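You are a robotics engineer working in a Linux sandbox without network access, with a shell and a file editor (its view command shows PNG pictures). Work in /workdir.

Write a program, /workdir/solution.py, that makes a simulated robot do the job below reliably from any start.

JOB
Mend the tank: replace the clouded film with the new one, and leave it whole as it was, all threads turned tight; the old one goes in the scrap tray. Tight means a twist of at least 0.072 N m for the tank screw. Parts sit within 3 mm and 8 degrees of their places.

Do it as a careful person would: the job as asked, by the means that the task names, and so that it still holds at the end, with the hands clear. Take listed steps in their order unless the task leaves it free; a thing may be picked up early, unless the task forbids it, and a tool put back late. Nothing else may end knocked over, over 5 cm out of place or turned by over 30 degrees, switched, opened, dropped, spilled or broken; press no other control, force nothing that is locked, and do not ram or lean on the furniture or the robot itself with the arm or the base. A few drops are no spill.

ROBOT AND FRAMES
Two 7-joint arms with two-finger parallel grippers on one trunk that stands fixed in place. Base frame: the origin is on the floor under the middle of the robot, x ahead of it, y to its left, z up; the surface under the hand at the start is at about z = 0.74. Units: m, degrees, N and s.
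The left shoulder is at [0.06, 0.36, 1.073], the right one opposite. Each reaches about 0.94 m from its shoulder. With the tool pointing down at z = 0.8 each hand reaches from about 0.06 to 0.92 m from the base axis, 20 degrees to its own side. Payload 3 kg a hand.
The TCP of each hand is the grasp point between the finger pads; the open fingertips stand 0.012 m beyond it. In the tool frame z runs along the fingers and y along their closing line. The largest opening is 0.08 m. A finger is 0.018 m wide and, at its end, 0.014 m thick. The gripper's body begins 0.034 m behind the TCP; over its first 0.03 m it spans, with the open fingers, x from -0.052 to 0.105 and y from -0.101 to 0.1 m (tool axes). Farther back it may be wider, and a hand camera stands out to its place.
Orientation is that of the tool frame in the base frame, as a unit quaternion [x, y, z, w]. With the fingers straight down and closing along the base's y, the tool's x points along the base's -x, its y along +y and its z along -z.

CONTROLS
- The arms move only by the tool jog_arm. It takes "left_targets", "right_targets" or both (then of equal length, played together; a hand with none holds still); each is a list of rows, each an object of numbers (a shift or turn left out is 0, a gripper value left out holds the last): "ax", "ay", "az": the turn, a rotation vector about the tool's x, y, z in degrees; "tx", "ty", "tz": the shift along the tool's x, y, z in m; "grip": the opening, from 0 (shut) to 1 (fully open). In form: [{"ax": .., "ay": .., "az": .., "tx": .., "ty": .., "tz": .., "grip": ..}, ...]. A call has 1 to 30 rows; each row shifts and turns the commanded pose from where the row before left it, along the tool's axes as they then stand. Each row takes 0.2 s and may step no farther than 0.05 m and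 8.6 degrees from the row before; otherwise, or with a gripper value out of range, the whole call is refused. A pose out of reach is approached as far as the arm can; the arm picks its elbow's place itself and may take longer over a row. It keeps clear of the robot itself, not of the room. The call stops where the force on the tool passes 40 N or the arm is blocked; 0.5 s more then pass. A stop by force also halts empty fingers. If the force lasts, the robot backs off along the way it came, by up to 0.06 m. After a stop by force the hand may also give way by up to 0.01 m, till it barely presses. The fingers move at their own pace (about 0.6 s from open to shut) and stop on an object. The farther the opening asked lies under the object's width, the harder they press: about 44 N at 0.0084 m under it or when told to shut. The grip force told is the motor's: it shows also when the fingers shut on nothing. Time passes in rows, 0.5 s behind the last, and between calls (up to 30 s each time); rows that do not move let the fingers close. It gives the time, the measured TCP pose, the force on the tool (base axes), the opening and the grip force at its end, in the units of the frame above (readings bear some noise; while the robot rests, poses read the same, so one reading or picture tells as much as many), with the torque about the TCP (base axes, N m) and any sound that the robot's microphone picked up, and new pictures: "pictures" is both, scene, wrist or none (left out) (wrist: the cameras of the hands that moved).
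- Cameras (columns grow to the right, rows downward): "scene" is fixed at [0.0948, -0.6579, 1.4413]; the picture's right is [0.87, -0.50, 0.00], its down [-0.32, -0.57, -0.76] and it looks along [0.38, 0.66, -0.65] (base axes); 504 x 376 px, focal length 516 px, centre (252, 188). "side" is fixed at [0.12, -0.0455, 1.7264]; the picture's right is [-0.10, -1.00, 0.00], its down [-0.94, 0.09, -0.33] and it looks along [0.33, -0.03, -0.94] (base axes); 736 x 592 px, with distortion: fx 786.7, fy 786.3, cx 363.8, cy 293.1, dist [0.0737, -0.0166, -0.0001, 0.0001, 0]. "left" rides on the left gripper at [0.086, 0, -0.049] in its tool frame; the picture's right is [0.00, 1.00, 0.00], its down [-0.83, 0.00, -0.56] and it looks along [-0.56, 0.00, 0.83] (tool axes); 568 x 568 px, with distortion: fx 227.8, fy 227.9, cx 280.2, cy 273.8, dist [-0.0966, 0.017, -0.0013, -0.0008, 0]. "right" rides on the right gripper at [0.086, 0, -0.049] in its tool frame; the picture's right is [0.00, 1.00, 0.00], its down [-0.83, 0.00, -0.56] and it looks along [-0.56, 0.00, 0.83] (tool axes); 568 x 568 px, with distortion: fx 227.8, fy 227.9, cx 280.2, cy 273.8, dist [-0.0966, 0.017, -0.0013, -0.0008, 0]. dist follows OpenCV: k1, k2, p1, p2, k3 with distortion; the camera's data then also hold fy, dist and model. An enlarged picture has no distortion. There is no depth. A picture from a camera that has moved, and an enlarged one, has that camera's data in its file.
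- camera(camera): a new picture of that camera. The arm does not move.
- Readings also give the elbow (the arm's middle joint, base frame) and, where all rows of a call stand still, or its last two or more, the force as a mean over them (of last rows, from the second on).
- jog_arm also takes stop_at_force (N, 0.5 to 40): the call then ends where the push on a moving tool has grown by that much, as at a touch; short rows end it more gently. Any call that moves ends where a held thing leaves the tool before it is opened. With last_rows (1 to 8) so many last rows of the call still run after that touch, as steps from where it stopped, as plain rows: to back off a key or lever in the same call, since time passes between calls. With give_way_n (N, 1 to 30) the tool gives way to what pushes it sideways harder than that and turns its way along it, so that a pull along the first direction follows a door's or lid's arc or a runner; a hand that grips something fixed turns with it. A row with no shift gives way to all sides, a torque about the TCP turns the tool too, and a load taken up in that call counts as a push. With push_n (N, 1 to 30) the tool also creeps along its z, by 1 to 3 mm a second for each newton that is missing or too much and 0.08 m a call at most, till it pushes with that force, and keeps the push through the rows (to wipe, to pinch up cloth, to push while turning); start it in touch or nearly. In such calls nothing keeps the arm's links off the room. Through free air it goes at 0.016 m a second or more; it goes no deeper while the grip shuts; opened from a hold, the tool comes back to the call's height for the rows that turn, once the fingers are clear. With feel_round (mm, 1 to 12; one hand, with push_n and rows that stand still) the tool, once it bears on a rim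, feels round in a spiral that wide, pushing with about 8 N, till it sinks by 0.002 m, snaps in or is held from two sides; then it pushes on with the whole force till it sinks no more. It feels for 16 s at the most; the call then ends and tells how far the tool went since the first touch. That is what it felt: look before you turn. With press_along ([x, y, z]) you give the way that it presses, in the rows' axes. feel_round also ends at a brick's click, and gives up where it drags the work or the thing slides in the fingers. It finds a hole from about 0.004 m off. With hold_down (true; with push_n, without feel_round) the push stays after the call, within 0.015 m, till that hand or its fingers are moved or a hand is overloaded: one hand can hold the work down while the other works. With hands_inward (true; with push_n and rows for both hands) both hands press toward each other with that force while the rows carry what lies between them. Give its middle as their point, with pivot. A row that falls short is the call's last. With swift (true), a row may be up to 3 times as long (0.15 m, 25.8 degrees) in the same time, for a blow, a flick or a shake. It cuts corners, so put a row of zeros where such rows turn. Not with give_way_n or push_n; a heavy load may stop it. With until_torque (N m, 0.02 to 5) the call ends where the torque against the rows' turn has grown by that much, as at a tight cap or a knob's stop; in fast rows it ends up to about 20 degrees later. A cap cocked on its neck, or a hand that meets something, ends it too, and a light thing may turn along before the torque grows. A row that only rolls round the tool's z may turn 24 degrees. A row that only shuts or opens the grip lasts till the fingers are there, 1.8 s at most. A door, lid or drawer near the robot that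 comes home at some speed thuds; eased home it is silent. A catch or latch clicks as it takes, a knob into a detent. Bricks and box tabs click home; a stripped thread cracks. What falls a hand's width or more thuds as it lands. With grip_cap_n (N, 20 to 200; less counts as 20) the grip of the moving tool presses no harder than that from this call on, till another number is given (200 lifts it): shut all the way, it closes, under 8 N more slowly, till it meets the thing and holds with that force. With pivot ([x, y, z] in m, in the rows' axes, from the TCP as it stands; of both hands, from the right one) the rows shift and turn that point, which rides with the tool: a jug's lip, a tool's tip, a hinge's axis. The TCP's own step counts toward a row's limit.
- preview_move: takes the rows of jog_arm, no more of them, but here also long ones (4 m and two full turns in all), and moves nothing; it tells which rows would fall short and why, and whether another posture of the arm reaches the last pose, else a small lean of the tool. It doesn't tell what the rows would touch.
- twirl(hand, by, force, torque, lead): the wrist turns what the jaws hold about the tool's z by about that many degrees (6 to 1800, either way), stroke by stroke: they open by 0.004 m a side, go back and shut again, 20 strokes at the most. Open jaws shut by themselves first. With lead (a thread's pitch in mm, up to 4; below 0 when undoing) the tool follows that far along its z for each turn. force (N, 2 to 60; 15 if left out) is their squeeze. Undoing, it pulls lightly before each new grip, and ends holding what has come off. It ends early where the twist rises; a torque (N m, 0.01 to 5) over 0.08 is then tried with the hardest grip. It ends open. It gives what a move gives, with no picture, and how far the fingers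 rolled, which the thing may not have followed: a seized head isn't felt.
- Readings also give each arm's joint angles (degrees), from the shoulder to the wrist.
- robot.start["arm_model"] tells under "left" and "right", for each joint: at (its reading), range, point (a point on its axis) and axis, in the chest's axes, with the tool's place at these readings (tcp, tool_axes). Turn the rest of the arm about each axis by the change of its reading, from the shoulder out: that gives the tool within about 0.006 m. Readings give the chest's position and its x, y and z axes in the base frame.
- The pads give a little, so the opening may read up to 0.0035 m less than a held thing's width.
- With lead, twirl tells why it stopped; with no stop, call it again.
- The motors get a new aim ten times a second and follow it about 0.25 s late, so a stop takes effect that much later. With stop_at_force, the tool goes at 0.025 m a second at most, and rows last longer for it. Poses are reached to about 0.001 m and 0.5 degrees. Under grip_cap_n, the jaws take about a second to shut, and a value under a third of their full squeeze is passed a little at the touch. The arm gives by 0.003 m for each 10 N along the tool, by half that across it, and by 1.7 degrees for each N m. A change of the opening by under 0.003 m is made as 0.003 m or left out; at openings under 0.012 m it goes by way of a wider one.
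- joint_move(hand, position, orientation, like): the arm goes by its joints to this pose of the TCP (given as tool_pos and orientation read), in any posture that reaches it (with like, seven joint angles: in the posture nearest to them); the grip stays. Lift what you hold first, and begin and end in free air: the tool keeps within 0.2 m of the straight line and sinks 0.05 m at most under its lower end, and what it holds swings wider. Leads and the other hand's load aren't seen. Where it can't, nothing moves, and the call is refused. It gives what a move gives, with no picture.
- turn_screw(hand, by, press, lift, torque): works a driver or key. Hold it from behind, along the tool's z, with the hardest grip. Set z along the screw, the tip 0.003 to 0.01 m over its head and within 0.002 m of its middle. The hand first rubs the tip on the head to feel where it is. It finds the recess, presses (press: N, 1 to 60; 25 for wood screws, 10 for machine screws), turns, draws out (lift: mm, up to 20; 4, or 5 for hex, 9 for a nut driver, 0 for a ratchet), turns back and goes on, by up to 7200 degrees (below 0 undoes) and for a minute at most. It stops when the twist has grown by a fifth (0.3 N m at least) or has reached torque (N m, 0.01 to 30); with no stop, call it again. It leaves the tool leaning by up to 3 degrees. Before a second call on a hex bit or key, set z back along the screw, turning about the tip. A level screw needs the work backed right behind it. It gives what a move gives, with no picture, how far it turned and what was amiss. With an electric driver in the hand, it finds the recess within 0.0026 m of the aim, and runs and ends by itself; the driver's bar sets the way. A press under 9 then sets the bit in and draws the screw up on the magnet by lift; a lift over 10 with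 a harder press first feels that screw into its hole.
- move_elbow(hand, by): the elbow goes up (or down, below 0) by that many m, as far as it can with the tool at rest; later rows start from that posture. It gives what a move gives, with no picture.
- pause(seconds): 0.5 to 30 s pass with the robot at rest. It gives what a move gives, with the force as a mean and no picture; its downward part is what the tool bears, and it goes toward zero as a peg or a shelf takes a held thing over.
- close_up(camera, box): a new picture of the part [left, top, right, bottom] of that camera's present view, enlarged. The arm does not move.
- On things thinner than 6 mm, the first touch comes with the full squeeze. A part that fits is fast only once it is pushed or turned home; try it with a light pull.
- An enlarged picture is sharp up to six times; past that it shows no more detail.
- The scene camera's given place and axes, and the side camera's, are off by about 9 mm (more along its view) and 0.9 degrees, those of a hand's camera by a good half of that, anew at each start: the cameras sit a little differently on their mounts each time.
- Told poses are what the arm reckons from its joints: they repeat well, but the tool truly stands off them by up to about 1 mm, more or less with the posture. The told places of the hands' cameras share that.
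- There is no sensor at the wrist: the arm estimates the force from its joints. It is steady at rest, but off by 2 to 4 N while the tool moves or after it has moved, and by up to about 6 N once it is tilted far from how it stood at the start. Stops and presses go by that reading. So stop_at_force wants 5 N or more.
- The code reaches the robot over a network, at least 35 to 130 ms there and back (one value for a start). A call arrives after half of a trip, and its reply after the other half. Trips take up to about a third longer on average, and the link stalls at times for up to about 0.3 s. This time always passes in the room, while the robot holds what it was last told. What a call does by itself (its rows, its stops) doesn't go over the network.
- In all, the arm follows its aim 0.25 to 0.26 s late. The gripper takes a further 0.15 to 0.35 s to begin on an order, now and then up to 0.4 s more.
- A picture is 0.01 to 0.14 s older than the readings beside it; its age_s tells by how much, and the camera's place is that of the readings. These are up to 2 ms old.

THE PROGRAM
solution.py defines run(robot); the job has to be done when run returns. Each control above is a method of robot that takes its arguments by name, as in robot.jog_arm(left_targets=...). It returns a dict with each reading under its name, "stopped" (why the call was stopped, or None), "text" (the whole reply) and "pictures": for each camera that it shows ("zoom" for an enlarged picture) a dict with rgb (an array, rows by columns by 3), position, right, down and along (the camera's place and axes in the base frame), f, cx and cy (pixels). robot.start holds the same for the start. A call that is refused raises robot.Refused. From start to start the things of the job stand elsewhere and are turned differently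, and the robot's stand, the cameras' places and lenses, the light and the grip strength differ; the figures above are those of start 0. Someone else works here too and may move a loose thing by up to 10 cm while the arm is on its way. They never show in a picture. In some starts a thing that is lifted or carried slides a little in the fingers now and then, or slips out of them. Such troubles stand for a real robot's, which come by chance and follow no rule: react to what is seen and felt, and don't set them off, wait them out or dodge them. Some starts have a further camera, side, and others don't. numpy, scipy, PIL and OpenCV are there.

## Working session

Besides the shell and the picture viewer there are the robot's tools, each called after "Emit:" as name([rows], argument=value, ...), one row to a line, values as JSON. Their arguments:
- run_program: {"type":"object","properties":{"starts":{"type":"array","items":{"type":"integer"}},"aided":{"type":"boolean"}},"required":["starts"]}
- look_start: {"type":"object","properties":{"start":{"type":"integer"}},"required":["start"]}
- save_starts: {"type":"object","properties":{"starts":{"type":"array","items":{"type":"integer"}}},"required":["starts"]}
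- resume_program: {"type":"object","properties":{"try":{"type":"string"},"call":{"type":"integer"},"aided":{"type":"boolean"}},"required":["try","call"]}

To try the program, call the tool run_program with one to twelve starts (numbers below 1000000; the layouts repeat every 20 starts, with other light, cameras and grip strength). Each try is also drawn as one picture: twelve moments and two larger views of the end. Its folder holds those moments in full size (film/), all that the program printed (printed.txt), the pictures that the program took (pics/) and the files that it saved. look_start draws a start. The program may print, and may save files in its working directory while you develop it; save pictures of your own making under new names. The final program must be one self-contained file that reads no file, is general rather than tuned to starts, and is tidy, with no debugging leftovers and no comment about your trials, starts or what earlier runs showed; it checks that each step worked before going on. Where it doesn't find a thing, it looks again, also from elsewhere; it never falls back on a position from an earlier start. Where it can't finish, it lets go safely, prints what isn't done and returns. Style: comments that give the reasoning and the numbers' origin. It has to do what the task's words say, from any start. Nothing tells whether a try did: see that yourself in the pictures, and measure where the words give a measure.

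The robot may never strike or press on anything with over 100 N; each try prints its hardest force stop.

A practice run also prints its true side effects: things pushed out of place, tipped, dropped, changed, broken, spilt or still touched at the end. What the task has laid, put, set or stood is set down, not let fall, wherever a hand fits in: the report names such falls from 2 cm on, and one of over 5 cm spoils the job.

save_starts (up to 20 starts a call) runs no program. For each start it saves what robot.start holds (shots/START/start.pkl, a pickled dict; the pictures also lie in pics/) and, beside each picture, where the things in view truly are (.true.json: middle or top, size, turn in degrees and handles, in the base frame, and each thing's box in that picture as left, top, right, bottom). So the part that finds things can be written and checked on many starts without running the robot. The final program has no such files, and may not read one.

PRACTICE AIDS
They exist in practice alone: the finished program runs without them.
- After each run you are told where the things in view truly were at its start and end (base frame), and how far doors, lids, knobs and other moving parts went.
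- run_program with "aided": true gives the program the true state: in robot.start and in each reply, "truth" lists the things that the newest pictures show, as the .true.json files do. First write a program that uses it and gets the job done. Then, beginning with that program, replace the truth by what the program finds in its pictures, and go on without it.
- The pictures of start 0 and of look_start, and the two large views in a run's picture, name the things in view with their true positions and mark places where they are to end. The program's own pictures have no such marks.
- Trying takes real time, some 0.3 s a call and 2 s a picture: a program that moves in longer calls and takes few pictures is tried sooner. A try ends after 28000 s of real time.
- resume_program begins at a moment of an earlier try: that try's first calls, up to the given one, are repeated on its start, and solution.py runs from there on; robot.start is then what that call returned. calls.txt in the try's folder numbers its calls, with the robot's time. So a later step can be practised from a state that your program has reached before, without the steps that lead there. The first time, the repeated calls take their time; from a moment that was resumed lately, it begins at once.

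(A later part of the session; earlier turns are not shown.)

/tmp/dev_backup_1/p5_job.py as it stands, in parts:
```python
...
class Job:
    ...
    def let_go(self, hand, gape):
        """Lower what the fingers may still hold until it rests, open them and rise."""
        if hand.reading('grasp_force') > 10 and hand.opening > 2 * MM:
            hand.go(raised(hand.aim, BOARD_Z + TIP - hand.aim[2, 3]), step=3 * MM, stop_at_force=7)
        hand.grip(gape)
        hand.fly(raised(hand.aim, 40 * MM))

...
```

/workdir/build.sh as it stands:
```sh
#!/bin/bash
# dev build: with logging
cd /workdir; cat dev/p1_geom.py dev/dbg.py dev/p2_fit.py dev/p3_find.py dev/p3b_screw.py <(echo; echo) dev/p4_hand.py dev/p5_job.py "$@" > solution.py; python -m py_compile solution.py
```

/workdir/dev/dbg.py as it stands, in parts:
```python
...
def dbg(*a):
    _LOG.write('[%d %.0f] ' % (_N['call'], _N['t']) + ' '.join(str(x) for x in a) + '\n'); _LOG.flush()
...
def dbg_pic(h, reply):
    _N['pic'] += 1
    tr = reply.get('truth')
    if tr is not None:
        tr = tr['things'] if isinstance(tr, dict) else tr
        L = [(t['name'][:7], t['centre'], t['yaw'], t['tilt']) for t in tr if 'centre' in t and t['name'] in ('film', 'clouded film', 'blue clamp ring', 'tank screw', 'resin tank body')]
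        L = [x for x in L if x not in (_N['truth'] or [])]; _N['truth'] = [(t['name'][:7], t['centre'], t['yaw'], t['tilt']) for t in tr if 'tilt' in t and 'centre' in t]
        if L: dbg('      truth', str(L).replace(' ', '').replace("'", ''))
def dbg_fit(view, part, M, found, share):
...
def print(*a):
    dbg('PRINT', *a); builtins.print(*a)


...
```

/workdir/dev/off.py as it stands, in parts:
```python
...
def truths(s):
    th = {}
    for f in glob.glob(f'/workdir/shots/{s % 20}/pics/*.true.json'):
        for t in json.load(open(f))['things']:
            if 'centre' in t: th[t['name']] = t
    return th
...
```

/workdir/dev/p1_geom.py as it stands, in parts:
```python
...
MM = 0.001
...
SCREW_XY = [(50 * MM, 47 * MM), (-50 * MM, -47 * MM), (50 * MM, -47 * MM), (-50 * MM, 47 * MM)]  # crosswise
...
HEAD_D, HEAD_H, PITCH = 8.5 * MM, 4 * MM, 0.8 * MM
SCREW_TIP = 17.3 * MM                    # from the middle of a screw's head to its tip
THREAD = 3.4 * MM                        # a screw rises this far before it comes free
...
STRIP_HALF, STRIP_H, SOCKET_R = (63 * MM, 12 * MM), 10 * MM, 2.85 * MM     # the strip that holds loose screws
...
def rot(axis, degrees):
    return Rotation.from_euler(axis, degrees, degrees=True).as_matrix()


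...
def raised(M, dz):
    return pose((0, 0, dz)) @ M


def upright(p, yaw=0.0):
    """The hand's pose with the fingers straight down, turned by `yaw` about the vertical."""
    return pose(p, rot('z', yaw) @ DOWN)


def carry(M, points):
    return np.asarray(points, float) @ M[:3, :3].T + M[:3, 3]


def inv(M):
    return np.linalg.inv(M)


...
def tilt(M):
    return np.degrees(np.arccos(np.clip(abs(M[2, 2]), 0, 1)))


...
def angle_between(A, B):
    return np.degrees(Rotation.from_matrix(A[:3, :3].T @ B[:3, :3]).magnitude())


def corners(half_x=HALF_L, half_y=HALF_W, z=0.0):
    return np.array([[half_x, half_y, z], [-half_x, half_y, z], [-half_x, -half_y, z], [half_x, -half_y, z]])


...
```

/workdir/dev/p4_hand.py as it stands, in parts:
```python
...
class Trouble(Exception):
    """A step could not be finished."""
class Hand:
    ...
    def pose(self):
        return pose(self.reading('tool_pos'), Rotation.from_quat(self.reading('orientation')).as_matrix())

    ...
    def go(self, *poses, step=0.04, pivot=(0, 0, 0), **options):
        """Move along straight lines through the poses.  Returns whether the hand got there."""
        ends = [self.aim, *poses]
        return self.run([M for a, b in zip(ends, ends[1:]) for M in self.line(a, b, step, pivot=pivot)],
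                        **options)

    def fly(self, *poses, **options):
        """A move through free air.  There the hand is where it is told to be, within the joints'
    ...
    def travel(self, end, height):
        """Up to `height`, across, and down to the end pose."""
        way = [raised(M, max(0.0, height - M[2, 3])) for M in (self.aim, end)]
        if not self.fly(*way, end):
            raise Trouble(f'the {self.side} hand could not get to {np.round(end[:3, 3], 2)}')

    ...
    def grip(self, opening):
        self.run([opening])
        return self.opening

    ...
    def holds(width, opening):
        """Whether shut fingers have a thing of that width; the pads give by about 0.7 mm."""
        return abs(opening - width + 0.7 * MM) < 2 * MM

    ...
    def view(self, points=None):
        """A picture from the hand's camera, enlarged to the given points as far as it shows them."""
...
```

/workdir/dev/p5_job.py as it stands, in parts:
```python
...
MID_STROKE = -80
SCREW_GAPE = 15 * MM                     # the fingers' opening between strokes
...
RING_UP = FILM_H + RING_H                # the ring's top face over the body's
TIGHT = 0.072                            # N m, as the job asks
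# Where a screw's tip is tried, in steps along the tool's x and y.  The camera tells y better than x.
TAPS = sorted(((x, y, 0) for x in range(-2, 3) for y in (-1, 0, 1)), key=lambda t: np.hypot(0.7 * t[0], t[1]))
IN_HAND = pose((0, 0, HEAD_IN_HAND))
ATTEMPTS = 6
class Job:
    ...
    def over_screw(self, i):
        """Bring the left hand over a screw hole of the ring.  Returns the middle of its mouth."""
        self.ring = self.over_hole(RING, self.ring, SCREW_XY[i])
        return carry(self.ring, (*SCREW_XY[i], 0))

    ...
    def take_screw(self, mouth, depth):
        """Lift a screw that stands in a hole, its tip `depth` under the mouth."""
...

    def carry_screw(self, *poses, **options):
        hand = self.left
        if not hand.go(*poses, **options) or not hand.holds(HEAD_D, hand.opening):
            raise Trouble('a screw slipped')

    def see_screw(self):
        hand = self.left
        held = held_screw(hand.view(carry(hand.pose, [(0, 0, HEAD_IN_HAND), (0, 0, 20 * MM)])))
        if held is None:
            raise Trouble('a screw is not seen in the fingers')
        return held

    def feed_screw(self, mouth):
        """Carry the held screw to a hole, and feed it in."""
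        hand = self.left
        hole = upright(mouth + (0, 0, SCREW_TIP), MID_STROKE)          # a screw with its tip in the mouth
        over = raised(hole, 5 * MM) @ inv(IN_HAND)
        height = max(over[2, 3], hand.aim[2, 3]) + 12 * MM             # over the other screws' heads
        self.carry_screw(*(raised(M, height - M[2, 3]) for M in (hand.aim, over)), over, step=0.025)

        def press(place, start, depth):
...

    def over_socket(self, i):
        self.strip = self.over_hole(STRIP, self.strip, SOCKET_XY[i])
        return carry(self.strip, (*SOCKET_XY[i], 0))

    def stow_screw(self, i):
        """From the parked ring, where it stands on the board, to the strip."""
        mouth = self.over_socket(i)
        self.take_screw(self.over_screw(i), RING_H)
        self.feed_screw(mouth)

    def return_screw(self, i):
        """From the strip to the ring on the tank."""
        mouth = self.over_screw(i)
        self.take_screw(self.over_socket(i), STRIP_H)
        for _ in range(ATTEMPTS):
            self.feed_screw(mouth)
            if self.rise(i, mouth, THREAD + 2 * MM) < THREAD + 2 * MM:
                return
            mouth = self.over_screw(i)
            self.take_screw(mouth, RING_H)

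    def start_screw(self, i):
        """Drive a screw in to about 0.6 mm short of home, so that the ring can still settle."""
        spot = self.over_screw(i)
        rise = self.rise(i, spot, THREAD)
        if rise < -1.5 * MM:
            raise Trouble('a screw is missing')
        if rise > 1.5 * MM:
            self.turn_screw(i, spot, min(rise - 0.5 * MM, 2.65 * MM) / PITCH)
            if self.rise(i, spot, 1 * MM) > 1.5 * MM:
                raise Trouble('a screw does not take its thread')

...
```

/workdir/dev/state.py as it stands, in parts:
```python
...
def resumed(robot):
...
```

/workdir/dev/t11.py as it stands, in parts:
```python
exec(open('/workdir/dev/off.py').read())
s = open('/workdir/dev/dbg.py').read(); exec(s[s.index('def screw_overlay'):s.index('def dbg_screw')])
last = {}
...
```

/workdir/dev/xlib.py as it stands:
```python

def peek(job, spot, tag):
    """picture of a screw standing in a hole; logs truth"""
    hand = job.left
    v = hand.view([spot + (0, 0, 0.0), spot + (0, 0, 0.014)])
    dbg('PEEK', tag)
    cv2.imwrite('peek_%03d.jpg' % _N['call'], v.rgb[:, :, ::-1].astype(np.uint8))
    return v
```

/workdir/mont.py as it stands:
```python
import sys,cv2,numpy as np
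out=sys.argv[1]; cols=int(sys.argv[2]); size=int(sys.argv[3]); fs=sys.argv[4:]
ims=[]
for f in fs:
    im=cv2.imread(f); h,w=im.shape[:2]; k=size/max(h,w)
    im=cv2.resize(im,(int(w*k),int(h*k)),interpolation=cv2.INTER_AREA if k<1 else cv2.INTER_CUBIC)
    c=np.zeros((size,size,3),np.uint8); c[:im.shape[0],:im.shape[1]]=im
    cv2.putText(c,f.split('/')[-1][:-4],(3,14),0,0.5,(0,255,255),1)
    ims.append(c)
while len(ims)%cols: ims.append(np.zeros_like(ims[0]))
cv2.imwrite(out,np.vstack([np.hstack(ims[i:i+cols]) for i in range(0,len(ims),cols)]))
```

```bash
cd /workdir; cat > dev/x11.py <<'E'
def run(robot):
    job = resumed(robot); hand = job.left; hand.aim = hand.pose
    _N['call'] = 382
    spots = [carry(job.ring, (*xy, 0)) for xy in SCREW_XY]
    i = int(np.argmin([np.linalg.norm(s[:2] - hand.pose[:2, 3]) for s in spots])); spot = hand.pose[:3, 3].copy(); spot[2] = 0.786
    hand.view()
    for k in range(14):
        hand.go(raised(hand.aim, -0.35 * MM))
        if k % 2: peek(job, spot, 'down')
    for k in range(6):
        hand.go(raised(hand.aim, 1 * MM))
    peek(job, spot, 'up')
    for k in range(3):
        hand.go(raised(hand.aim, 1.5 * MM))
    peek(job, spot, 'up')
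E
./build.sh dev/state.py dev/xlib.py dev/x11.py
```

```text
(no output)
```

Emit:
resume_program(try="026_start30", call=382, aided=true)

```text
start 30: the program ran to its end; ended at 729 s after 43 calls; force stops 0; side effects: revat screw2 is still touched; picture: runs/028_start30/film.png
truly, at the start (base frame, m): film middle [0.513, 0.386, 0.766], turned -170.0 degrees; blue clamp ring middle [0.53, 0.125, 0.782], turned -90.0 degrees; tank screw middle [0.483, 0.175, 0.78], turned -90.0 degrees; tank screw middle [0.483, 0.075, 0.78], turned -90.0 degrees; tank screw middle [0.577, 0.175, 0.78], turned -90.0 degrees; tank screw middle [0.577, 0.075, 0.78], turned -90.0 degrees; clouded film middle [0.53, 0.125, 0.783], turned -90.0 degrees; scrap tray top [0.5, -0.105, 0.753], turned 90.0 degrees; resin tank leaflet middle [0.754, 0.112, 0.873], turned -89.0 degrees; scrap tray middle [0.5, -0.105, 0.76], turned -90.0 degrees; resin tank body middle [0.53, 0.125, 0.769], turned -90.0 degrees; stubby screwdriver middle [0.335, -0.042, 0.797], turned 95.0 degrees; resin tank parts board middle [0.46, 0.125, 0.759], turned -90.0 degrees; folded teal t-shirt middle [0.477, 0.641, 0.769], turned -89.0 degrees; folded teal t-shirt middle [0.494, 0.646, 0.749], turned -91.0 degrees; teal work t-shirt middle [0.799, 0.515, 0.781], its own corners (two of the hem, then the upper outer ends) [[0.843, 0.651, 0.742], [0.817, 0.515, 0.741], [0.722, 0.601, 0.743], [0.878, 0.585, 0.741]], the middle of its top edge [0.79, 0.376, 0.749], 13% lying open
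truly, at the end (base frame, m): film middle [0.53, 0.125, 0.783], turned 90.0 degrees; blue clamp ring middle [0.53, 0.125, 0.782], turned -90.0 degrees; tank screw middle [0.483, 0.175, 0.784], turned -136.0 degrees; tank screw middle [0.345, 0.289, 0.759], turned -134.0 degrees; tank screw middle [0.578, 0.175, 0.793], turned -54.0 degrees; tank screw middle [0.577, 0.075, 0.784], turned -65.0 degrees; clouded film middle [0.499, -0.105, 0.761], turned 0.0 degrees; scrap tray top [0.501, -0.104, 0.753], turned 90.0 degrees; resin tank body middle [0.53, 0.125, 0.769], turned -90.0 degrees; resin tank parts board middle [0.459, 0.125, 0.759], turned -90.0 degrees; resin tank leaflet middle [0.754, 0.112, 0.873], turned -89.0 degrees; scrap tray middle [0.501, -0.104, 0.76], turned -90.0 degrees; stubby screwdriver middle [0.335, -0.042, 0.797], turned 113.0 degrees; teal work t-shirt middle [0.799, 0.515, 0.781], its own corners (two of the hem, then the upper outer ends) [[0.843, 0.651, 0.742], [0.817, 0.515, 0.741], [0.722, 0.601, 0.743], [0.878, 0.585, 0.741]], the middle of its top edge [0.79, 0.376, 0.749], 13% lying open
```

```bash
cd /workdir; ./T 028_start30 0 999 | grep -v PEEK; python mont.py v/a.png 5 330 runs/028_start30/peek*
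```

```text
[384 699] truth [([0.483,0.175,0.784],-136.0,0),([0.344,0.289,0.758],-134.0,0),([0.577,0.175,0.787],-53.0,1),([0.576,0.075,0.784],-65.0,0),(resint,[0.529,0.125,0.769],-90.0,0)]
[385 700] l 1 at [577.6 175.6 803.6] yaw -80 err [-0.2 0. 0.35 -0. 0. -0.] F [1.3 -0.9 2.5] open 8.1/20 
[386 700] l 1 at [577.7 175.3 802.4] yaw -80 err [-0.1 -0.3 -0.5 -0. 0. 0.] F [1.4 -0.9 2.4] open 8.1/20 
[388 702] truth [([0.577,0.175,0.786],-53.0,1)]
[389 703] l 1 at [577.6 175.4 802.5] yaw -80 err [-0.2 -0.2 -0.05 0. 0. -0.] F [1.3 -0.9 2.4] open 8.1/20 
[390 703] l 1 at [577.7 175.4 802.5] yaw -80 err [-0.1 -0.2 0.3 -0. 0. -0.] F [1.2 -1. 2.4] open 8.1/20 
[393 705] l 1 at [577.6 175.4 802.5] yaw -80 err [-0.2 -0.2 0.65 -0. 0. 0.] F [1.3 -1. 2.4] open 8.1/20 
[394 706] l 1 at [577.2 175.4 801.4] yaw -80 err [-0.6 -0.2 -0.1 -0. 0. -0.] F [0.1 -1. 2.3] open 8.1/20 
[396 707] truth [([0.345,0.289,0.759],-134.0,0),([0.577,0.175,0.785],-54.0,2),([0.577,0.075,0.784],-65.0,0),(resint,[0.53,0.125,0.769],-90.0,0)]
[397 708] l 1 at [577.2 175.4 801.5] yaw -80 err [-0.6 -0.2 0.35 -0. 0. -0.] F [-0.5 -1.2 2.3] open 8.1/20 
[398 709] l 1 at [577.2 175.4 801.6] yaw -80 err [-0.6 -0.2 0.8 -0. 0. -0.] F [-0.5 -1.2 2.5] open 8.1/20 
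[401 711] l 1 at [577.1 175.4 799.8] yaw -80 err [-0.7 -0.2 -0.65 -0. 0. -0.] F [-0.5 -0.7 2.4] open 8.1/20 
[402 712] l 1 at [577.1 175.4 799.9] yaw -80 err [-0.7 -0.2 -0.2 -0. 0. -0.] F [-0.1 -0.4 0.8] open 8.1/20 
[404 713] truth [([0.577,0.175,0.784],-54.0,0)]
[405 714] l 1 at [577.1 175.4 799.9] yaw -80 err [-0.7 -0.2 0.15 -0. 0. -0.] F [-0.2 -0.5 0.6] open 8.1/20 
[406 715] l 1 at [577.1 175.4 799.9] yaw -80 err [-0.7 -0.2 0.5 -0. 0. -0.] F [-0.2 -0.5 0.7] open 8.1/20 
[409 717] l 1 at [577.1 175.4 799.8] yaw -80 err [-0.7 -0.2 0.75 -0. 0. -0.] F [1. -0.5 1.9] open 8.1/20 
[410 718] l 1 at [577.1 175.4 799.8] yaw -80 err [-0.7 -0.2 1.1 -0. 0. -0.] F [0.6 -0.3 4.7] open 8.1/20 
[413 720] l 1 at [577.1 175.4 799.9] yaw -80 err [-0.7 -0.2 0.2 -0. 0. -0.] F [1.6 -0.4 2.5] open 8.1/21 
[414 720] l 1 at [577.1 175.4 799.9] yaw -80 err [-0.7 -0.2 -0.8 -0. 0. -0.] F [2. -0.3 -0.6] open 8.1/21 
[415 721] l 1 at [577.3 175.6 801.8] yaw -80 err [-0.5 0. 0.1 -0. 0. -0.] F [1.7 -0.7 1.9] open 8.1/20 
[416 722] l 1 at [577.3 175.7 803.5] yaw -80 err [-0.5 0.1 0.8 -0. 0. -0.] F [1.4 -0.9 1.5] open 8.1/20 
[417 723] l 1 at [577.2 175.6 804.1] yaw -80 err [-0.6 0. 0.4 -0. 0. -0.] F [1.1 -0.5 1.5] open 8.1/20 
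[418 724] l 1 at [577.2 175.6 805.4] yaw -80 err [-0.6 0. 0.7 -0. 0. -0.] F [1.3 -0.5 1.5] open 8.1/19 
[420 725] truth [([0.577,0.175,0.789],-54.0,0)]
[421 726] l 1 at [577.1 175.7 806.9] yaw -80 err [-0.7 0.1 0.7 -0. 0. -0.] F [1.4 -0.8 1.4] open 8.1/20 
[422 726] l 1 at [577.1 175.9 808.2] yaw -80 err [-0.7 0.3 0.5 -0. 0. -0.] F [1.3 -0.8 1.3] open 8.1/20 
[423 727] l 1 at [577.6 175.5 810.1] yaw -80 err [-0.2 -0.1 0.9 -0. 0. -0.] F [0.8 -0.8 1.3] open 8.1/20 
[425 728] truth [([0.578,0.175,0.793],-54.0,0)]
```

View /workdir/v/a.png

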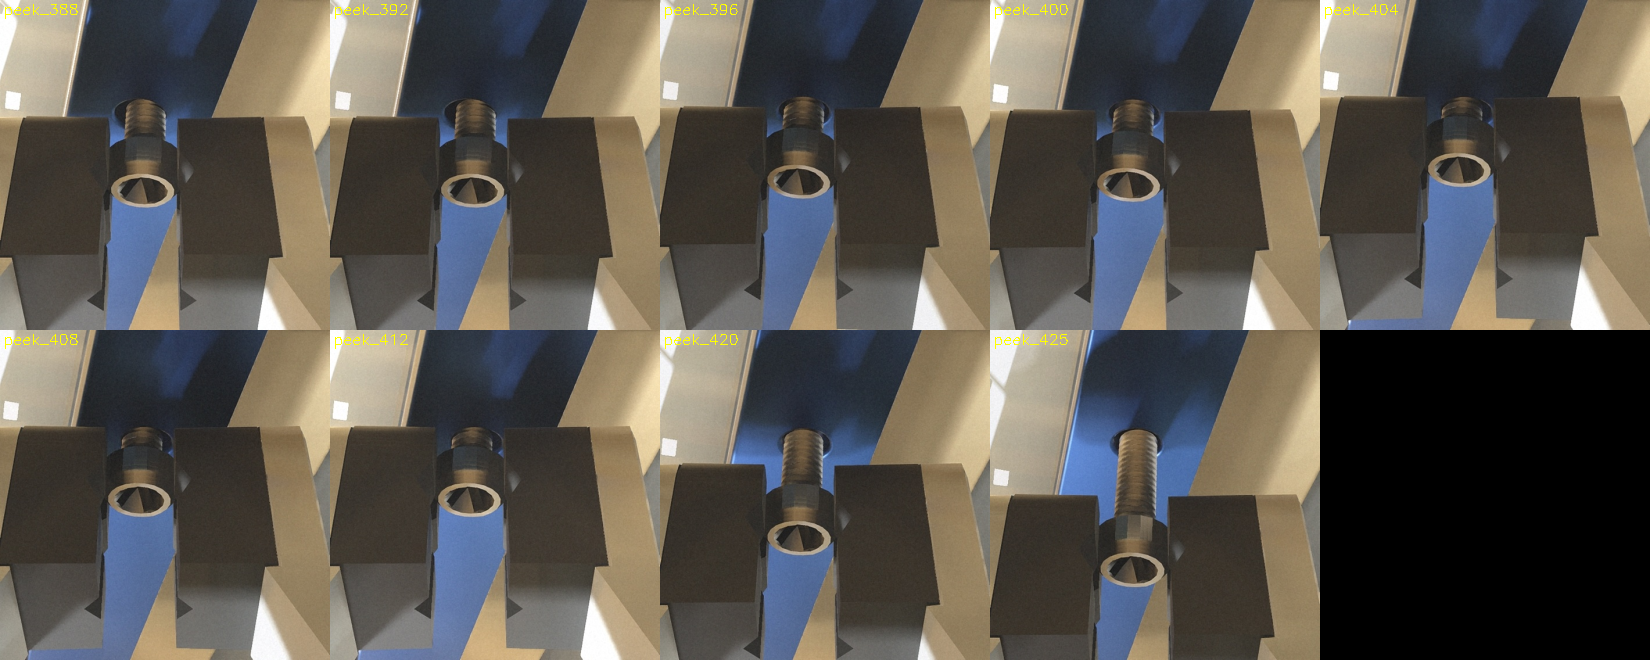

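```bash
cd /workdir; cat > dev/t14.py <<'E'
exec(open('/workdir/dev/off.py').read())
for s in range(20):
    th = truths(s)
    body = np.array(th['resin tank body']['centre']); f = th['film']
    F = pose(f['centre'], rot('z', f['yaw']))
    S = pose(body + (-0.185, 0.215, 0), rot('z', 90))
    pts = [(x, y, 0) for x in np.linspace(-.088, .088, 40) for y in np.linspace(-.056, .056, 20)] + [(e * x, y, 0) for e in (-1, 1) for x in (.095, .106) for y in (-.013, 0, .013)]
    P = carry(inv(S) @ F, pts)
    d = np.linalg.norm(np.maximum(np.abs(P[:, :2]) - STRIP_HALF, 0), axis=1).min()
    tabs = carry(inv(S) @ F, [(.104, 0, 0), (-.104, 0, 0)])
    dt = np.linalg.norm(np.maximum(np.abs(tabs[:, :2]) - (0.051, 0), 0), axis=1)
    print(s, 'film rel', np.round((np.array(f['centre']) - body) * 1000), 'yaw', f['yaw'], 'tilt', f['tilt'], 'gap to strip %.0f' % (d * 1000), 'tabs to sockets', np.round(dt * 1000))
E
python dev/t14.py
```

```text
0 film rel [-92. 215.  -4.] yaw 82.0 tilt 7 gap to strip 15 tabs to sockets [119.  94.]
1 film rel [-83. 203.  -4.] yaw -109.0 tilt 5 gap to strip 13 tabs to sockets [ 90. 140.]
2 film rel [-109.  227.   -3.] yaw 176.0 tilt 1 gap to strip 0 tabs to sockets [ 28. 180.]
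3 film rel [-33. 189.  -3.] yaw -177.0 tilt 0 gap to strip 33 tabs to sockets [ 48. 256.]
4 film rel [-101.  232.   -3.] yaw -123.0 tilt 1 gap to strip 0 tabs to sockets [ 33. 150.]
5 film rel [-17. 229.  -3.] yaw -148.0 tilt 0 gap to strip 52 tabs to sockets [ 80. 257.]
6 film rel [ 12. 227.  -6.] yaw 78.0 tilt 5 gap to strip 112 tabs to sockets [227. 180.]
7 film rel [-74. 199.  -5.] yaw -179.0 tilt 4 gap to strip 0 tabs to sockets [  7. 215.]
8 film rel [-80. 284.  -5.] yaw -1.0 tilt 4 gap to strip 0 tabs to sockets [210.  20.]
9 film rel [-123.  194.   -3.] yaw 76.0 tilt 1 gap to strip 0 tabs to sockets [92. 80.]
10 film rel [-17. 261.  -3.] yaw -170.0 tilt 0 gap to strip 49 tabs to sockets [ 66. 271.]
11 film rel [-88. 231.  -4.] yaw 56.0 tilt 5 gap to strip 0 tabs to sockets [163.  43.]
12 film rel [-29. 248.  -3.] yaw -15.0 tilt 0 gap to strip 38 tabs to sockets [256.  56.]
13 film rel [-54. 233.  -3.] yaw -167.0 tilt 0 gap to strip 13 tabs to sockets [ 30. 232.]
14 film rel [-102.  200.   -3.] yaw 14.0 tilt 1 gap to strip 0 tabs to sockets [184.  18.]
15 film rel [-10. 195.  -8.] yaw -92.0 tilt 5 gap to strip 105 tabs to sockets [186. 182.]
16 film rel [-89. 209.  -4.] yaw -44.0 tilt 5 gap to strip 0 tabs to sockets [173.  26.]
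17 film rel [-51. 223.  -7.] yaw -93.0 tilt 5 gap to strip 62 tabs to sockets [136. 152.]
18 film rel [ 19. 199.  -5.] yaw 107.0 tilt 5 gap to strip 113 tabs to sockets [177. 243.]
19 film rel [-79. 177.  -4.] yaw 173.0 tilt 4 gap to strip 0 tabs to sockets [  3. 209.]
```

```bash
cd /workdir; cp -r dev /tmp/dev_backup_4; python - <<'E'
p='/workdir/dev/p5_job.py'; s=open(p).read()
a=s.index("    def feed_screw(self, mouth):"); b=s.index("    def over_socket(self, i):")
s=s[:a]+'''    def feed_screw(self, mouth, depth):
        """Carry the held screw to a hole, and feed it in until it stands on the bottom, `depth` down."""
        hand = self.left
        hole = upright(mouth + (0, 0, SCREW_TIP), MID_STROKE)          # a screw with its tip in the mouth
        over = raised(hole, 5 * MM) @ inv(IN_HAND)
        height = max(over[2, 3], hand.aim[2, 3]) + 12 * MM             # over the other screws' heads
        self.carry_screw(*(raised(M, height - M[2, 3]) for M in (hand.aim, over)), over, step=0.025)

        def press(place, start, end):
            """How deep the tip gets; the arm gives way with 3 N a millimetre."""
            hand.go(*(raised(place, -z) @ inv(held) for z in (start, end)), step=2 * MM)
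            self.keep_screw()
            dbg('TAP', tap, 'aim %.1f' % (end * 1000), 'got %.2f' % ((hole[2, 3] - (hand.pose @ held)[2, 3]) * 1000))  #DBG
            return hole[2, 3] - (hand.pose @ held)[2, 3]
        for tap in TAPS:
            held = self.see_screw()
            if tilt(held) > 15:
                raise Trouble('a screw has swung in the fingers')
            place = hole @ pose(np.multiply(tap, 1.1 * MM))
            # A tip that meets the rim either stops the hand or swings aside.
            if press(place, -3 * MM, 3 * MM) > 1.4 * MM and angle_between(self.see_screw(), held) < 7:
                break
            self.carry_screw(raised(hand.aim, 8 * MM), step=4 * MM)
        else:
            raise Trouble('a screw does not go into its hole')
        # On through the film, whose hole may lie a little aside.  A screw that is let fall the last
        # bit can bounce out again, so it is held until it stands on the bottom.
        for tap in TAPS:
            if press(place @ pose(np.multiply(tap, 0.7 * MM)), 6.5 * MM, depth + 1.5 * MM) > depth - 1.2 * MM:
                break
        else:
            raise Trouble('a screw does not go down')
        hand.grip(SCREW_GAPE)
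        hand.fly(raised(hand.aim, 20 * MM))

'''+s[b:]
s=s.replace('''    def carry_screw(self, *poses, **options):
        hand = self.left
        if not hand.go(*poses, **options) or not hand.holds(HEAD_D, hand.opening):
            raise Trouble('a screw slipped')
''','''    def keep_screw(self):
        if not self.left.holds(HEAD_D, self.left.opening):
            raise Trouble('a screw slipped')

    def carry_screw(self, *poses, **options):
        arrived = self.left.go(*poses, **options)
        self.keep_screw()
        if not arrived:
            raise Trouble('a screw was held back')
''')
s=s.replace("        self.feed_screw(mouth)\n\n    def return_screw","        self.feed_screw(mouth, STRIP_H)\n\n    def return_screw")
a=s.index("        for _ in range(ATTEMPTS):\n            self.feed_screw(mouth)"); b=s.index("    def start_screw(self, i):")
s=s[:a]+"        self.feed_screw(mouth, FED)\n\n"+s[b:]
s=s.replace("TIGHT = 0.072 ","FED = SCREW_TIP - HEAD_H / 2 - THREAD    # the tip's depth in the ring when it stands on its thread\nTIGHT = 0.072 ")
open(p,'w').write(s)
E
cat > dev/x12.py <<'E'
def run(robot):
    job = resumed(robot); hand = job.left
    rnd = np.random.default_rng(_N['call'])
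    hand.view()
    for i in range(4):
        try:
            job.return_screw(i)
            for k in range(6):
                mouth = job.over_screw(i)
                dbg('TRIAL', i, k)
                job.take_screw(mouth, FED)
                off = np.r_[rnd.uniform(-0.6, 0.6, 2), 0] * MM
                dbg('OFF', off * 1000)
                job.feed_screw(mouth + off, FED)
        except Trouble as t:
            print(i, t); hand.let_go(SCREW_GAPE)
        robot.camera(camera='scene'); dbg_pic(hand, robot.camera(camera='scene'))
E
./build.sh dev/state.py dev/xlib.py dev/x12.py; grep -n "FED" dev/p5_job.py
```

```text
9:FED = SCREW_TIP - HEAD_H / 2 - THREAD    # the tip's depth in the ring when it stands on its thread
363:        self.feed_screw(mouth, FED)
```

Emit:
resume_program(try="026_start30", call=314, aided=true)

```text
start 30: the program ran to its end; ended at 1198 s after 527 calls; force stops 1, the hardest at 40 N; side effects: none; picture: runs/029_start30/film.png
truly, at the start (base frame, m): film middle [0.513, 0.386, 0.766], turned -170.0 degrees; blue clamp ring middle [0.53, 0.125, 0.782], turned -90.0 degrees; tank screw middle [0.483, 0.175, 0.78], turned -90.0 degrees; tank screw middle [0.483, 0.075, 0.78], turned -90.0 degrees; tank screw middle [0.577, 0.175, 0.78], turned -90.0 degrees; tank screw middle [0.577, 0.075, 0.78], turned -90.0 degrees; clouded film middle [0.53, 0.125, 0.783], turned -90.0 degrees; scrap tray top [0.5, -0.105, 0.753], turned 90.0 degrees; resin tank leaflet middle [0.754, 0.112, 0.873], turned -89.0 degrees; scrap tray middle [0.5, -0.105, 0.76], turned -90.0 degrees; resin tank body middle [0.53, 0.125, 0.769], turned -90.0 degrees; stubby screwdriver middle [0.335, -0.042, 0.797], turned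 95.0 degrees; resin tank parts board middle [0.46, 0.125, 0.759], turned -90.0 degrees; folded teal t-shirt middle [0.477, 0.641, 0.769], turned -89.0 degrees; folded teal t-shirt middle [0.494, 0.646, 0.749], turned -91.0 degrees; teal work t-shirt middle [0.799, 0.515, 0.781], its own corners (two of the hem, then the upper outer ends) [[0.843, 0.651, 0.742], [0.817, 0.515, 0.741], [0.722, 0.601, 0.743], [0.878, 0.585, 0.741]], the middle of its top edge [0.79, 0.376, 0.749], 13% lying open
truly, at the end (base frame, m): film middle [0.533, 0.124, 0.783], turned 90.0 degrees; blue clamp ring middle [0.534, 0.124, 0.782], turned -90.0 degrees; tank screw middle [0.486, 0.174, 0.784], turned -143.0 degrees; tank screw middle [0.486, 0.074, 0.784], turned -168.0 degrees; tank screw middle [0.58, 0.174, 0.784], turned 16.0 degrees; tank screw middle [0.58, 0.074, 0.784], turned -104.0 degrees; clouded film middle [0.499, -0.106, 0.761], turned 0.0 degrees; scrap tray top [0.501, -0.104, 0.753], turned 90.0 degrees; resin tank body middle [0.533, 0.124, 0.769], turned -90.0 degrees; resin tank parts board middle [0.463, 0.124, 0.759], turned -90.0 degrees; scrap tray middle [0.501, -0.104, 0.76], turned -90.0 degrees; stubby screwdriver middle [0.336, -0.043, 0.797], turned 94.0 degrees; resin tank leaflet middle [0.754, 0.112, 0.873], turned -89.0 degrees
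```

```bash
cd /workdir; ./T 029_start30 0 9999 | grep -E "TAP|PRINT|stopped|OFF" | sed -E 's/^\[([0-9]+) [0-9]+\]/\1/; s/TAP //; s/aim //; s/, /,/g' | cut -c1-110 | awk '/OFF/{printf "\n"} {printf "%s | ", $0}'
```

```text
331 (0,0,0) 3.0 got 3.64 | 334 (0,0,0) 13.4 got 13.34 | 
344 OFF [0.51 0.26 0.] | 348 (0,0,0) 3.0 got 3.27 | 351 (0,0,0) 13.4 got 12.87 | 
361 OFF [0.3 0.08 0.] | 365 (0,0,0) 3.0 got 2.47 | 368 (0,0,0) 13.4 got 12.97 | 
378 OFF [-0.44 -0.28 0.] | 382 (0,0,0) 3.0 got 3.19 | 385 (0,0,0) 13.4 got 12.89 | 
395 OFF [-0.29 -0.25 0.] | 399 (0,0,0) 3.0 got 2.38 | 402 (0,0,0) 13.4 got 12.68 | 
412 OFF [0.48 0.03 0.] | 416 (0,0,0) 3.0 got 2.25 | 419 (0,0,0) 13.4 got 12.95 | 
429 OFF [-0.17 0.23 0.] | 433 (0,0,0) 3.0 got 2.93 | 436 (0,0,0) 13.4 got 12.63 | 453 (0,0,0) 3.0 got 1.95 | 456 (0,0,0) 13.4 got 11.75 | 
466 OFF [0.29 0.36 0.] | 470 (0,0,0) 3.0 got 2.54 | 473 l 6 at [579.5 73.9 802.1] yaw -80 err [-0.44 0.23 2.87 -0.24 -0.02 -0.02] F [0.2 -1.8 2.3] open 8.1/20 {st | 473 (0,0,0) 13.4 got 10.54 | 474 (-1,0,0) 13.4 got 12.74 | 
484 OFF [0.13 0.47 0.] | 488 (0,0,0) 3.0 got 2.87 | 491 (0,0,0) 13.4 got 12.37 | 
501 OFF [0.05 0.41 0.] | 505 (0,0,0) 3.0 got 2.51 | 508 (0,0,0) 13.4 got 12.51 | 
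518 OFF [0.3 -0.1 0.] | 522 (0,0,0) 3.0 got 2.76 | 525 (0,0,0) 13.4 got 11.96 | 
535 OFF [-0.48 -0.02 0.] | 539 (0,0,0) 3.0 got 2.88 | 542 (0,0,0) 13.4 got 12.18 | 
552 OFF [0.38 0.07 0.] | 556 (0,0,0) 3.0 got 2.62 | 559 (0,0,0) 13.4 got 12.62 | 576 (0,0,0) 3.0 got 1.31 | 580 (-1,0,0) 3.0 got 1.48 | 583 (0,0,0) 13.4 got 11.98 | 
593 OFF [0.08 -0.5 0.] | 597 (0,0,0) 3.0 got 1.72 | 600 (0,0,0) 13.4 got 12.42 | 
611 OFF [0.11 -0.22 0.] | 615 (0,0,0) 3.0 got 3.25 | 618 (0,0,0) 13.4 got 12.95 | 
628 OFF [0.14 -0.23 0.] | 632 (0,0,0) 3.0 got 2.69 | 635 (0,0,0) 13.4 got 12.59 | 
645 OFF [-0.07 0.25 0.] | 649 (0,0,0) 3.0 got 2.59 | 652 (0,0,0) 13.4 got 12.10 | 
662 OFF [-0.51 -0.38 0.] | 666 (0,0,0) 3.0 got 2.00 | 669 (0,0,0) 13.4 got 12.71 | 
679 OFF [-0.59 -0.12 0.] | 683 (0,0,0) 3.0 got 2.14 | 686 (0,0,0) 13.4 got 8.54 | 687 (-1,0,0) 13.4 got 8.34 | 688 (1,0,0) 13.4 got 12.54 | 705 (0,0,0) 3.0 got 2.43 | 708 (0,0,0) 13.4 got 8.03 | 709 (-1,0,0) 13.4 got 8.13 | 710 (1,0,0) 13.4 got 8.83 | 711 (0,-1,0) 13.4 got 8.73 | 712 (0,1,0) 13.4 got 13.13 | 
723 OFF [0.35 0.15 0.] | 727 (0,0,0) 3.0 got 3.25 | 730 (0,0,0) 13.4 got 12.05 | 
740 OFF [-0.43 -0.58 0.] | 744 (0,0,0) 3.0 got 0.22 | 748 (-1,0,0) 3.0 got 0.39 | 752 (1,0,0) 3.0 got 2.27 | 755 (0,0,0) 13.4 got 11.67 | 
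765 OFF [0.16 0.27 0.] | 769 (0,0,0) 3.0 got 2.44 | 772 (0,0,0) 13.4 got 12.04 | 
782 OFF [-0.05 -0.48 0.] | 786 (0,0,0) 3.0 got 2.47 | 789 (0,0,0) 13.4 got 12.07 | 
799 OFF [-0.23 0.3 0.] | 803 (0,0,0) 3.0 got 2.78 | 806 (0,0,0) 13.4 got 11.98 | 
816 OFF [-0.17 -0.56 0.] | 820 (0,0,0) 3.0 got -0.04 | 824 (-1,0,0) 3.0 got 0.20 | 828 (1,0,0) 3.0 got 3.24 | 831 (0,0,0) 13.4 got 11.74 | 
```

```bash
cd /workdir; n=$(grep -m1 "PRINT" runs/026_start22/log.txt | sed -E 's/^\[([0-9]+) .*/\1/'); ./T 026_start22 $((n-8)) $((n+8)) 200; echo; grep PRINT runs/026_start20/log.txt; n=$(grep -m1 "swung" runs/026_start20/log.txt | sed -E 's/^\[([0-9]+) .*/\1/'); ./T 026_start20 $((n-14)) $((n+3)) 200;  n=$(grep -m1 "film slipped" runs/026_start20/log.txt | sed -E 's/^\[([0-9]+) .*/\1/'); ./L 026_start20 $((n-4)) $((n+1)) 200
```

```text
[322 623] l 9 at [343.4 391. 802.9] yaw -80 err [-0.09 0.36 0.71 0.06 0.25 -0.18] F [2.5 -2.2 0.7] open 29.5/0 
[325 625] l 1 at [343.7 390.7 802.9] yaw -80 err [0.24 -0.05 0.5 0.04 0.17 -0.13] F [2.3 -2.1 0.8] open 14.6/0 
[326 626] l 1 at [344.7 391. 787.8] yaw -80 err [0.66 0.35 0.22 0.06 0.25 -0.18] F [0.3 0. 1.1] open 14.6/0 
[327 628] l 4 {stop_at_force: 8} at [344.5 391.2 775.8] yaw -80 err [0.46 0.55 0.22 0.06 0.25 -0.18] F [0.4 -0.7 -0.5] open 14.6/0 
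[328 629] l 1 at [344.5 391.2 775.8] yaw -80 err [0.46 0.55 0.22 0.06 0.25 -0.18] F [0.4 -0.8 -0.6] open 7.8/24 
[329 630] l 4 at [344.4 391. 790.9] yaw -80 err [0.36 0.35 0.32 0.06 0.25 -0.18] F [1.5 -0.2 -0.2] open 7.8/24 
[330 632] l 14 at [411.6 286.1 830.3] yaw -80 err [-69.85 111.35 12.75 0.31 0.19 0.14] F [0.4 -1.1 0.] open 0.0/19 {stopped: stopped in row 8 (left hand): the held thing left the tool
[330 632] PRINT a screw slipped; trying again
[331 633] l 1 at [411.5 286.1 830.4] yaw -80 err [-0.1 0. 0.1 -0.07 -0.09 -0.16] F [0.4 -1.2 -0.2] open 15.0/0 
[332 634] l 1 at [410.8 286.1 870.2] yaw -80 err [-0.8 0. -0.1 -0.07 -0.09 -0.16] F [0.3 -1.4 -1.] open 15.0/0 
[333 636] l 6 at [481.4 174.4 829.5] yaw -80 err [-0.05 -0.46 0.25 0.31 0.19 -0.02] F [-0.4 -1. 0.2] open 15.0/0 
[335 637] truth [([0.392,0.316,0.758],158.0,0)]
[336 640] l 9 at [344.2 391. 801.9] yaw -80 err [0.23 0.2 -0.38 0. 0. -0.18] F [-0.4 -1.1 0.] open 15.0/0 

[187 442] PRINT the new film slipped or was held back; looking again
[450 753] PRINT a screw has swung in the fingers; trying again
[464 769] PRINT the fingers missed a screw; trying again
[476 782] PRINT the fingers missed a screw; trying again
[488 795] PRINT the fingers missed a screw; trying again
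[500 808] PRINT the fingers missed a screw; trying again
[512 821] PRINT the fingers missed a screw; trying again
[514 823] PRINT Stopped: the fingers missed a screw. Not done: put the screws back, drive the screws in, tighten the screws.
[436 739] l 1 at [483.9 -121.6 824.1] yaw -80 err [0.05 1.29 0.82 0.23 -0.04 -0.03] F [0.5 -0.5 0.1] open 14.6/0 
[437 740] l 1 at [484.8 -123.2 823.1] yaw -80 err [0.95 -0.31 -0.18 -0.15 -0.32 -0.03] F [-0.2 -0.1 0.1] open 14.6/0 
[438 742] l 7 at [485.4 -123. 809.2] yaw -80 err [0.63 -0.48 3.54 -0.4 -0.12 -0.02] F [0.1 0.2 5.5] open 0.0/35 
[439 743] l 2 at [484.8 -123. 814.3] yaw -80 err [0.03 -0.48 0.14 -0.09 0.07 -0.18] F [0.6 0.9 0.7] open 15.0/0 
[439 743] RISE 3 6.90 (expected 5.40)
[440 745] l 3 at [484.6 -122.8 829.] yaw -80 err [-0.24 -0.55 0.24 -0.16 -0.01 -0.18] F [0.2 1.1 1.] open 15.0/0 
[442 746] truth [([0.484,-0.125,0.787],-71.0,17)]
[443 747] l 1 at [484.6 -122.8 828.9] yaw -80 err [-0.17 -0.38 0.07 -0.04 0.08 -0.13] F [0.2 1.1 0.9] open 15.0/0 
[444 747] l 1 at [484.3 -122.8 816.9] yaw -80 err [-0.4 -0.36 0.79 -0.16 -0.01 -0.18] F [-0.9 0.8 0.8] open 15.0/0 
[445 749] l 4 {stop_at_force: 8} at [484.7 -122.3 804.] yaw -80 err [0. 0.14 -0.11 -0.09 0.07 -0.18] F [-0.6 -0.2 0.2] open 15.0/0 
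[446 750] l 1 at [484.8 -122.3 804.] yaw -80 err [0.1 0.14 -0.11 -0.09 0.07 -0.18] F [-0.3 -0.2 0.2] open 7.6/45 
[447 751] l 4 at [484.2 -122.4 817.] yaw -80 err [-0.5 0.04 -0.11 -0.09 0.07 -0.18] F [-0.7 0.8 1.4] open 7.6/45 
[448 752] l 3 at [484.5 -122.5 817.4] yaw -80 err [-0.2 -0.06 0.29 -0.09 0.07 -0.18] F [0.5 0.9 0.5] open 7.6/46 
[450 753] truth [([0.485,-0.125,0.799],-72.0,17)]
[450 753] SCREW score 0.50 held [-4.6 -0.03 10.01 0.08 16.03 -0.01]
[450 753] PRINT a screw has swung in the fingers; trying again
[451 756] l 19 {stop_at_force: 7} at [484.5 -122.6 804.1] yaw -80 err [-0.2 -0.16 43.1 -0.09 0.07 -0.18] F [-0.2 0.9 1.1] open 7.6/45 {stopped: "stopped in row 7 (left hand): the force on the tool cha
[452 757] l 1 at [484.6 -122.6 804.] yaw -80 err [0.1 0. -0.1 0. 0. 0.] F [0.1 0.6 1.5] open 14.6/0 
[453 758] l 1 at [484.6 -122.3 844.2] yaw -80 err [0.1 0.3 0.1 0. 0. 0.16] F [1.1 1.1 -0.1] open 14.6/0 
[183 436] fit new_film share 0.96 pose [440.03 140.12 759.93] head -97.99 tilt 6.79 moved [-0.31 1.12 -0.15 -0.01 -0.42 -0.04] paint v 93 pic 99 blue -0.50
[184 437] l 1 at [429.5 37.5 789.] yaw -8 err [0.68 0.34 -0.01 0.18 0.1 0.11] F [0.5 -0.4 0.6] M [-0.14 0.08 0.16] open 12.3/0 J7 29.5 
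[185 439] l 4 {stop_at_force: 8} at [427.7 37.4 775.3] yaw -8 err [0.53 0.24 0.19 0.28 -0.02 -0.01] F [-0.3 -0.6 0.7] M [-0.19 -0.28 0.22] open 12.3/0 J7 29.7 
[186 440] l 1 at [427.7 37.5 775.3] yaw -8 err [0.53 0.34 0.19 0.18 0.1 0.11] F [-0.2 -0.8 0.8] M [-0.2 -0.27 0.22] open 3.4/46 J7 29.7 
[187 442] l 11 {stop_at_force: 15} at [427.1 36.7 818.5] yaw -8 err [-0.07 -0.46 -0.09 0.18 0.1 0.11] F [0.3 -0.5 1.4] M [0. -0.22 0.06] open 0.0/32 J7 29.5 {stopped: stopped in row 11 (left hand): th
[187 442] PRINT the new film slipped or was held back; looking again
[188 444] l 1 at [427.1 36.7 818.6] yaw -8 err [0. 0. 0.1 0. 0. 0.] F [0.3 -0.5 1.4] M [0.01 -0.22 0.04] open 12.0/0 J7 29.5 
```

```bash
cd /workdir; python - <<'E'
p='/workdir/dev/dbg.py'; s=open(p).read()
s=s.replace("'tank screw', 'resin tank body')]","'tank screw', 'resin tank body', 'stubby screwdriver')]")
s=s.replace("""        L = [x for x in L if x not in (_N['truth'] or [])]; _N['truth'] = [(t['name'][:7], t['centre'], t['yaw'], t['tilt']) for t in tr if 'tilt' in t and 'centre' in t]
""","""        _N['raw'] = tr
        for x in L:
            if x[0] == 'stubby ':
                if x[2] != _N.get('driver'): dbg('DRIVER', x[1:])
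                _N['driver'] = x[2]
        L = [x for x in L if x not in (_N['truth'] or []) and x[0] != 'stubby ']; _N['truth'] = [(t['name'][:7], t['centre'], t['yaw'], t['tilt']) for t in tr if 'tilt' in t and 'centre' in t]
""")
open(p,'w').write(s)
E
cat >> dev/xlib.py <<'E'
_SHOTS = []
def keep(v, tag, **kw):
    tr = [t for t in _N.get('raw', []) if t['name'] == 'tank screw']
    _SHOTS.append(dict(index=_N['pic'] - 1, call=_N['call'], tag=tag, mount=v.mount, opening=v.opening, truth=tr, **kw)); pickle.dump(_SHOTS, open('shots.pkl', 'wb'))
E
cat > dev/x13.py <<'E'
def hole_shot(job, mouth, tag):
    keep(job.left.view([mouth, mouth + (0, 0, 12 * MM)]), tag, mouth=mouth)

def sweep(job):
    hand = job.left; hand.grip(0.08)
    for dx in (-0.15, 0.01):
        for dy in (0.2, 0.0):
            c = job.tank[:3, 3] + (dx, dy, 0); c[2] = 0.752
            hand.travel(upright((c[0] + 0.05, c[1], 0.91), 0), 0.91)
            keep(hand.view(c + corners(0.09, 0.11)), 'sweep', centre=c, tank=job.tank)

def run(robot):
    job = resumed(robot); hand = job.left
    rnd = np.random.default_rng(_N['call'])
    hand.view()
    for i, rel in enumerate([(-0.12, 0.13), (0.0, 0.02), (-0.15, 0.22), (-0.068, 0.03)]):
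        mouth = job.over_screw(i); hole_shot(job, mouth, 'ring empty')
        mouth = job.over_socket(i); hole_shot(job, mouth, 'strip full')
        job.take_screw(mouth, STRIP_H)
        if i < 2:
            job.feed_screw(job.over_screw(i), FED)
            mouth = job.over_socket(i); hole_shot(job, mouth, 'strip empty')
            mouth = job.over_screw(i); hole_shot(job, mouth, 'ring full')
            job.take_screw(mouth, FED)
        p = job.tank[:3, 3] + (*rel, 0); p[2] = 0.825
        hand.travel(upright(p, rnd.uniform(-150, 0)), 0.828)
        hand.grip(0.03)
    sweep(job)
E
./build.sh dev/state.py dev/xlib.py dev/x13.py
```

```text
(no output)
```

Emit:
resume_program(try="026_start30", call=314, aided=true)

```text
start 30: the program crashed; ended at 736 s after 108 calls; force stops 0; side effects: none; picture: runs/030_start30/film.png
truly, at the start (base frame, m): film middle [0.513, 0.386, 0.766], turned -170.0 degrees; blue clamp ring middle [0.53, 0.125, 0.782], turned -90.0 degrees; tank screw middle [0.483, 0.175, 0.78], turned -90.0 degrees; tank screw middle [0.483, 0.075, 0.78], turned -90.0 degrees; tank screw middle [0.577, 0.175, 0.78], turned -90.0 degrees; tank screw middle [0.577, 0.075, 0.78], turned -90.0 degrees; clouded film middle [0.53, 0.125, 0.783], turned -90.0 degrees; scrap tray top [0.5, -0.105, 0.753], turned 90.0 degrees; resin tank leaflet middle [0.754, 0.112, 0.873], turned -89.0 degrees; scrap tray middle [0.5, -0.105, 0.76], turned -90.0 degrees; resin tank body middle [0.53, 0.125, 0.769], turned -90.0 degrees; stubby screwdriver middle [0.335, -0.042, 0.797], turned 95.0 degrees; resin tank parts board middle [0.46, 0.125, 0.759], turned -90.0 degrees; folded teal t-shirt middle [0.477, 0.641, 0.769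], turned -89.0 degrees; folded teal t-shirt middle [0.494, 0.646, 0.749], turned -91.0 degrees; teal work t-shirt middle [0.799, 0.515, 0.781], its own corners (two of the hem, then the upper outer ends) [[0.843, 0.651, 0.742], [0.817, 0.515, 0.741], [0.722, 0.601, 0.743], [0.878, 0.585, 0.741]], the middle of its top edge [0.79, 0.376, 0.749], 13% lying open
truly, at the end (base frame, m): film middle [0.531, 0.125, 0.783], turned 90.0 degrees; blue clamp ring middle [0.531, 0.124, 0.782], turned -90.0 degrees; tank screw middle [0.411, 0.255, 0.758], turned -78.0 degrees; tank screw middle [0.346, 0.288, 0.758], turned -140.0 degrees; tank screw middle [0.37, 0.349, 0.752], turned -80.0 degrees; tank screw middle [0.541, 0.152, 0.78], turned -53.0 degrees; clouded film middle [0.498, -0.105, 0.761], turned 0.0 degrees; scrap tray top [0.5, -0.104, 0.753], turned 90.0 degrees; resin tank parts board middle [0.46, 0.125, 0.759], turned -90.0 degrees; resin tank body middle [0.531, 0.125, 0.769], turned -90.0 degrees; folded teal t-shirt middle [0.477, 0.641, 0.769], turned -89.0 degrees; folded teal t-shirt middle [0.494, 0.646, 0.749], turned -91.0 degrees; stubby screwdriver middle [0.335, -0.042, 0.797], turned 95.0 degrees; scrap tray middle [0.5, -0.104, 0.76], turned -90.0 degrees; resin tank leaflet middle [0.754, 0.112, 0.873], turned -89.0 degrees
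Traceback (most recent call last):
  File "solution.py", line 1556, in run
    hand.travel(upright(p, rnd.uniform(-150, 0)), 0.828)
    ~~~~~~~~~~~^^^^^^^^^^^^^^^^^^^^^^^^^^^^^^^^^^^^^^^^^
  File "solution.py", line 797, in travel
    raise Trouble(f'the {self.side} hand could not get to {np.round(end[:3, 3], 2)}')
<run_path>.Trouble: the left hand could not get to [0.38 0.34 0.82]
```

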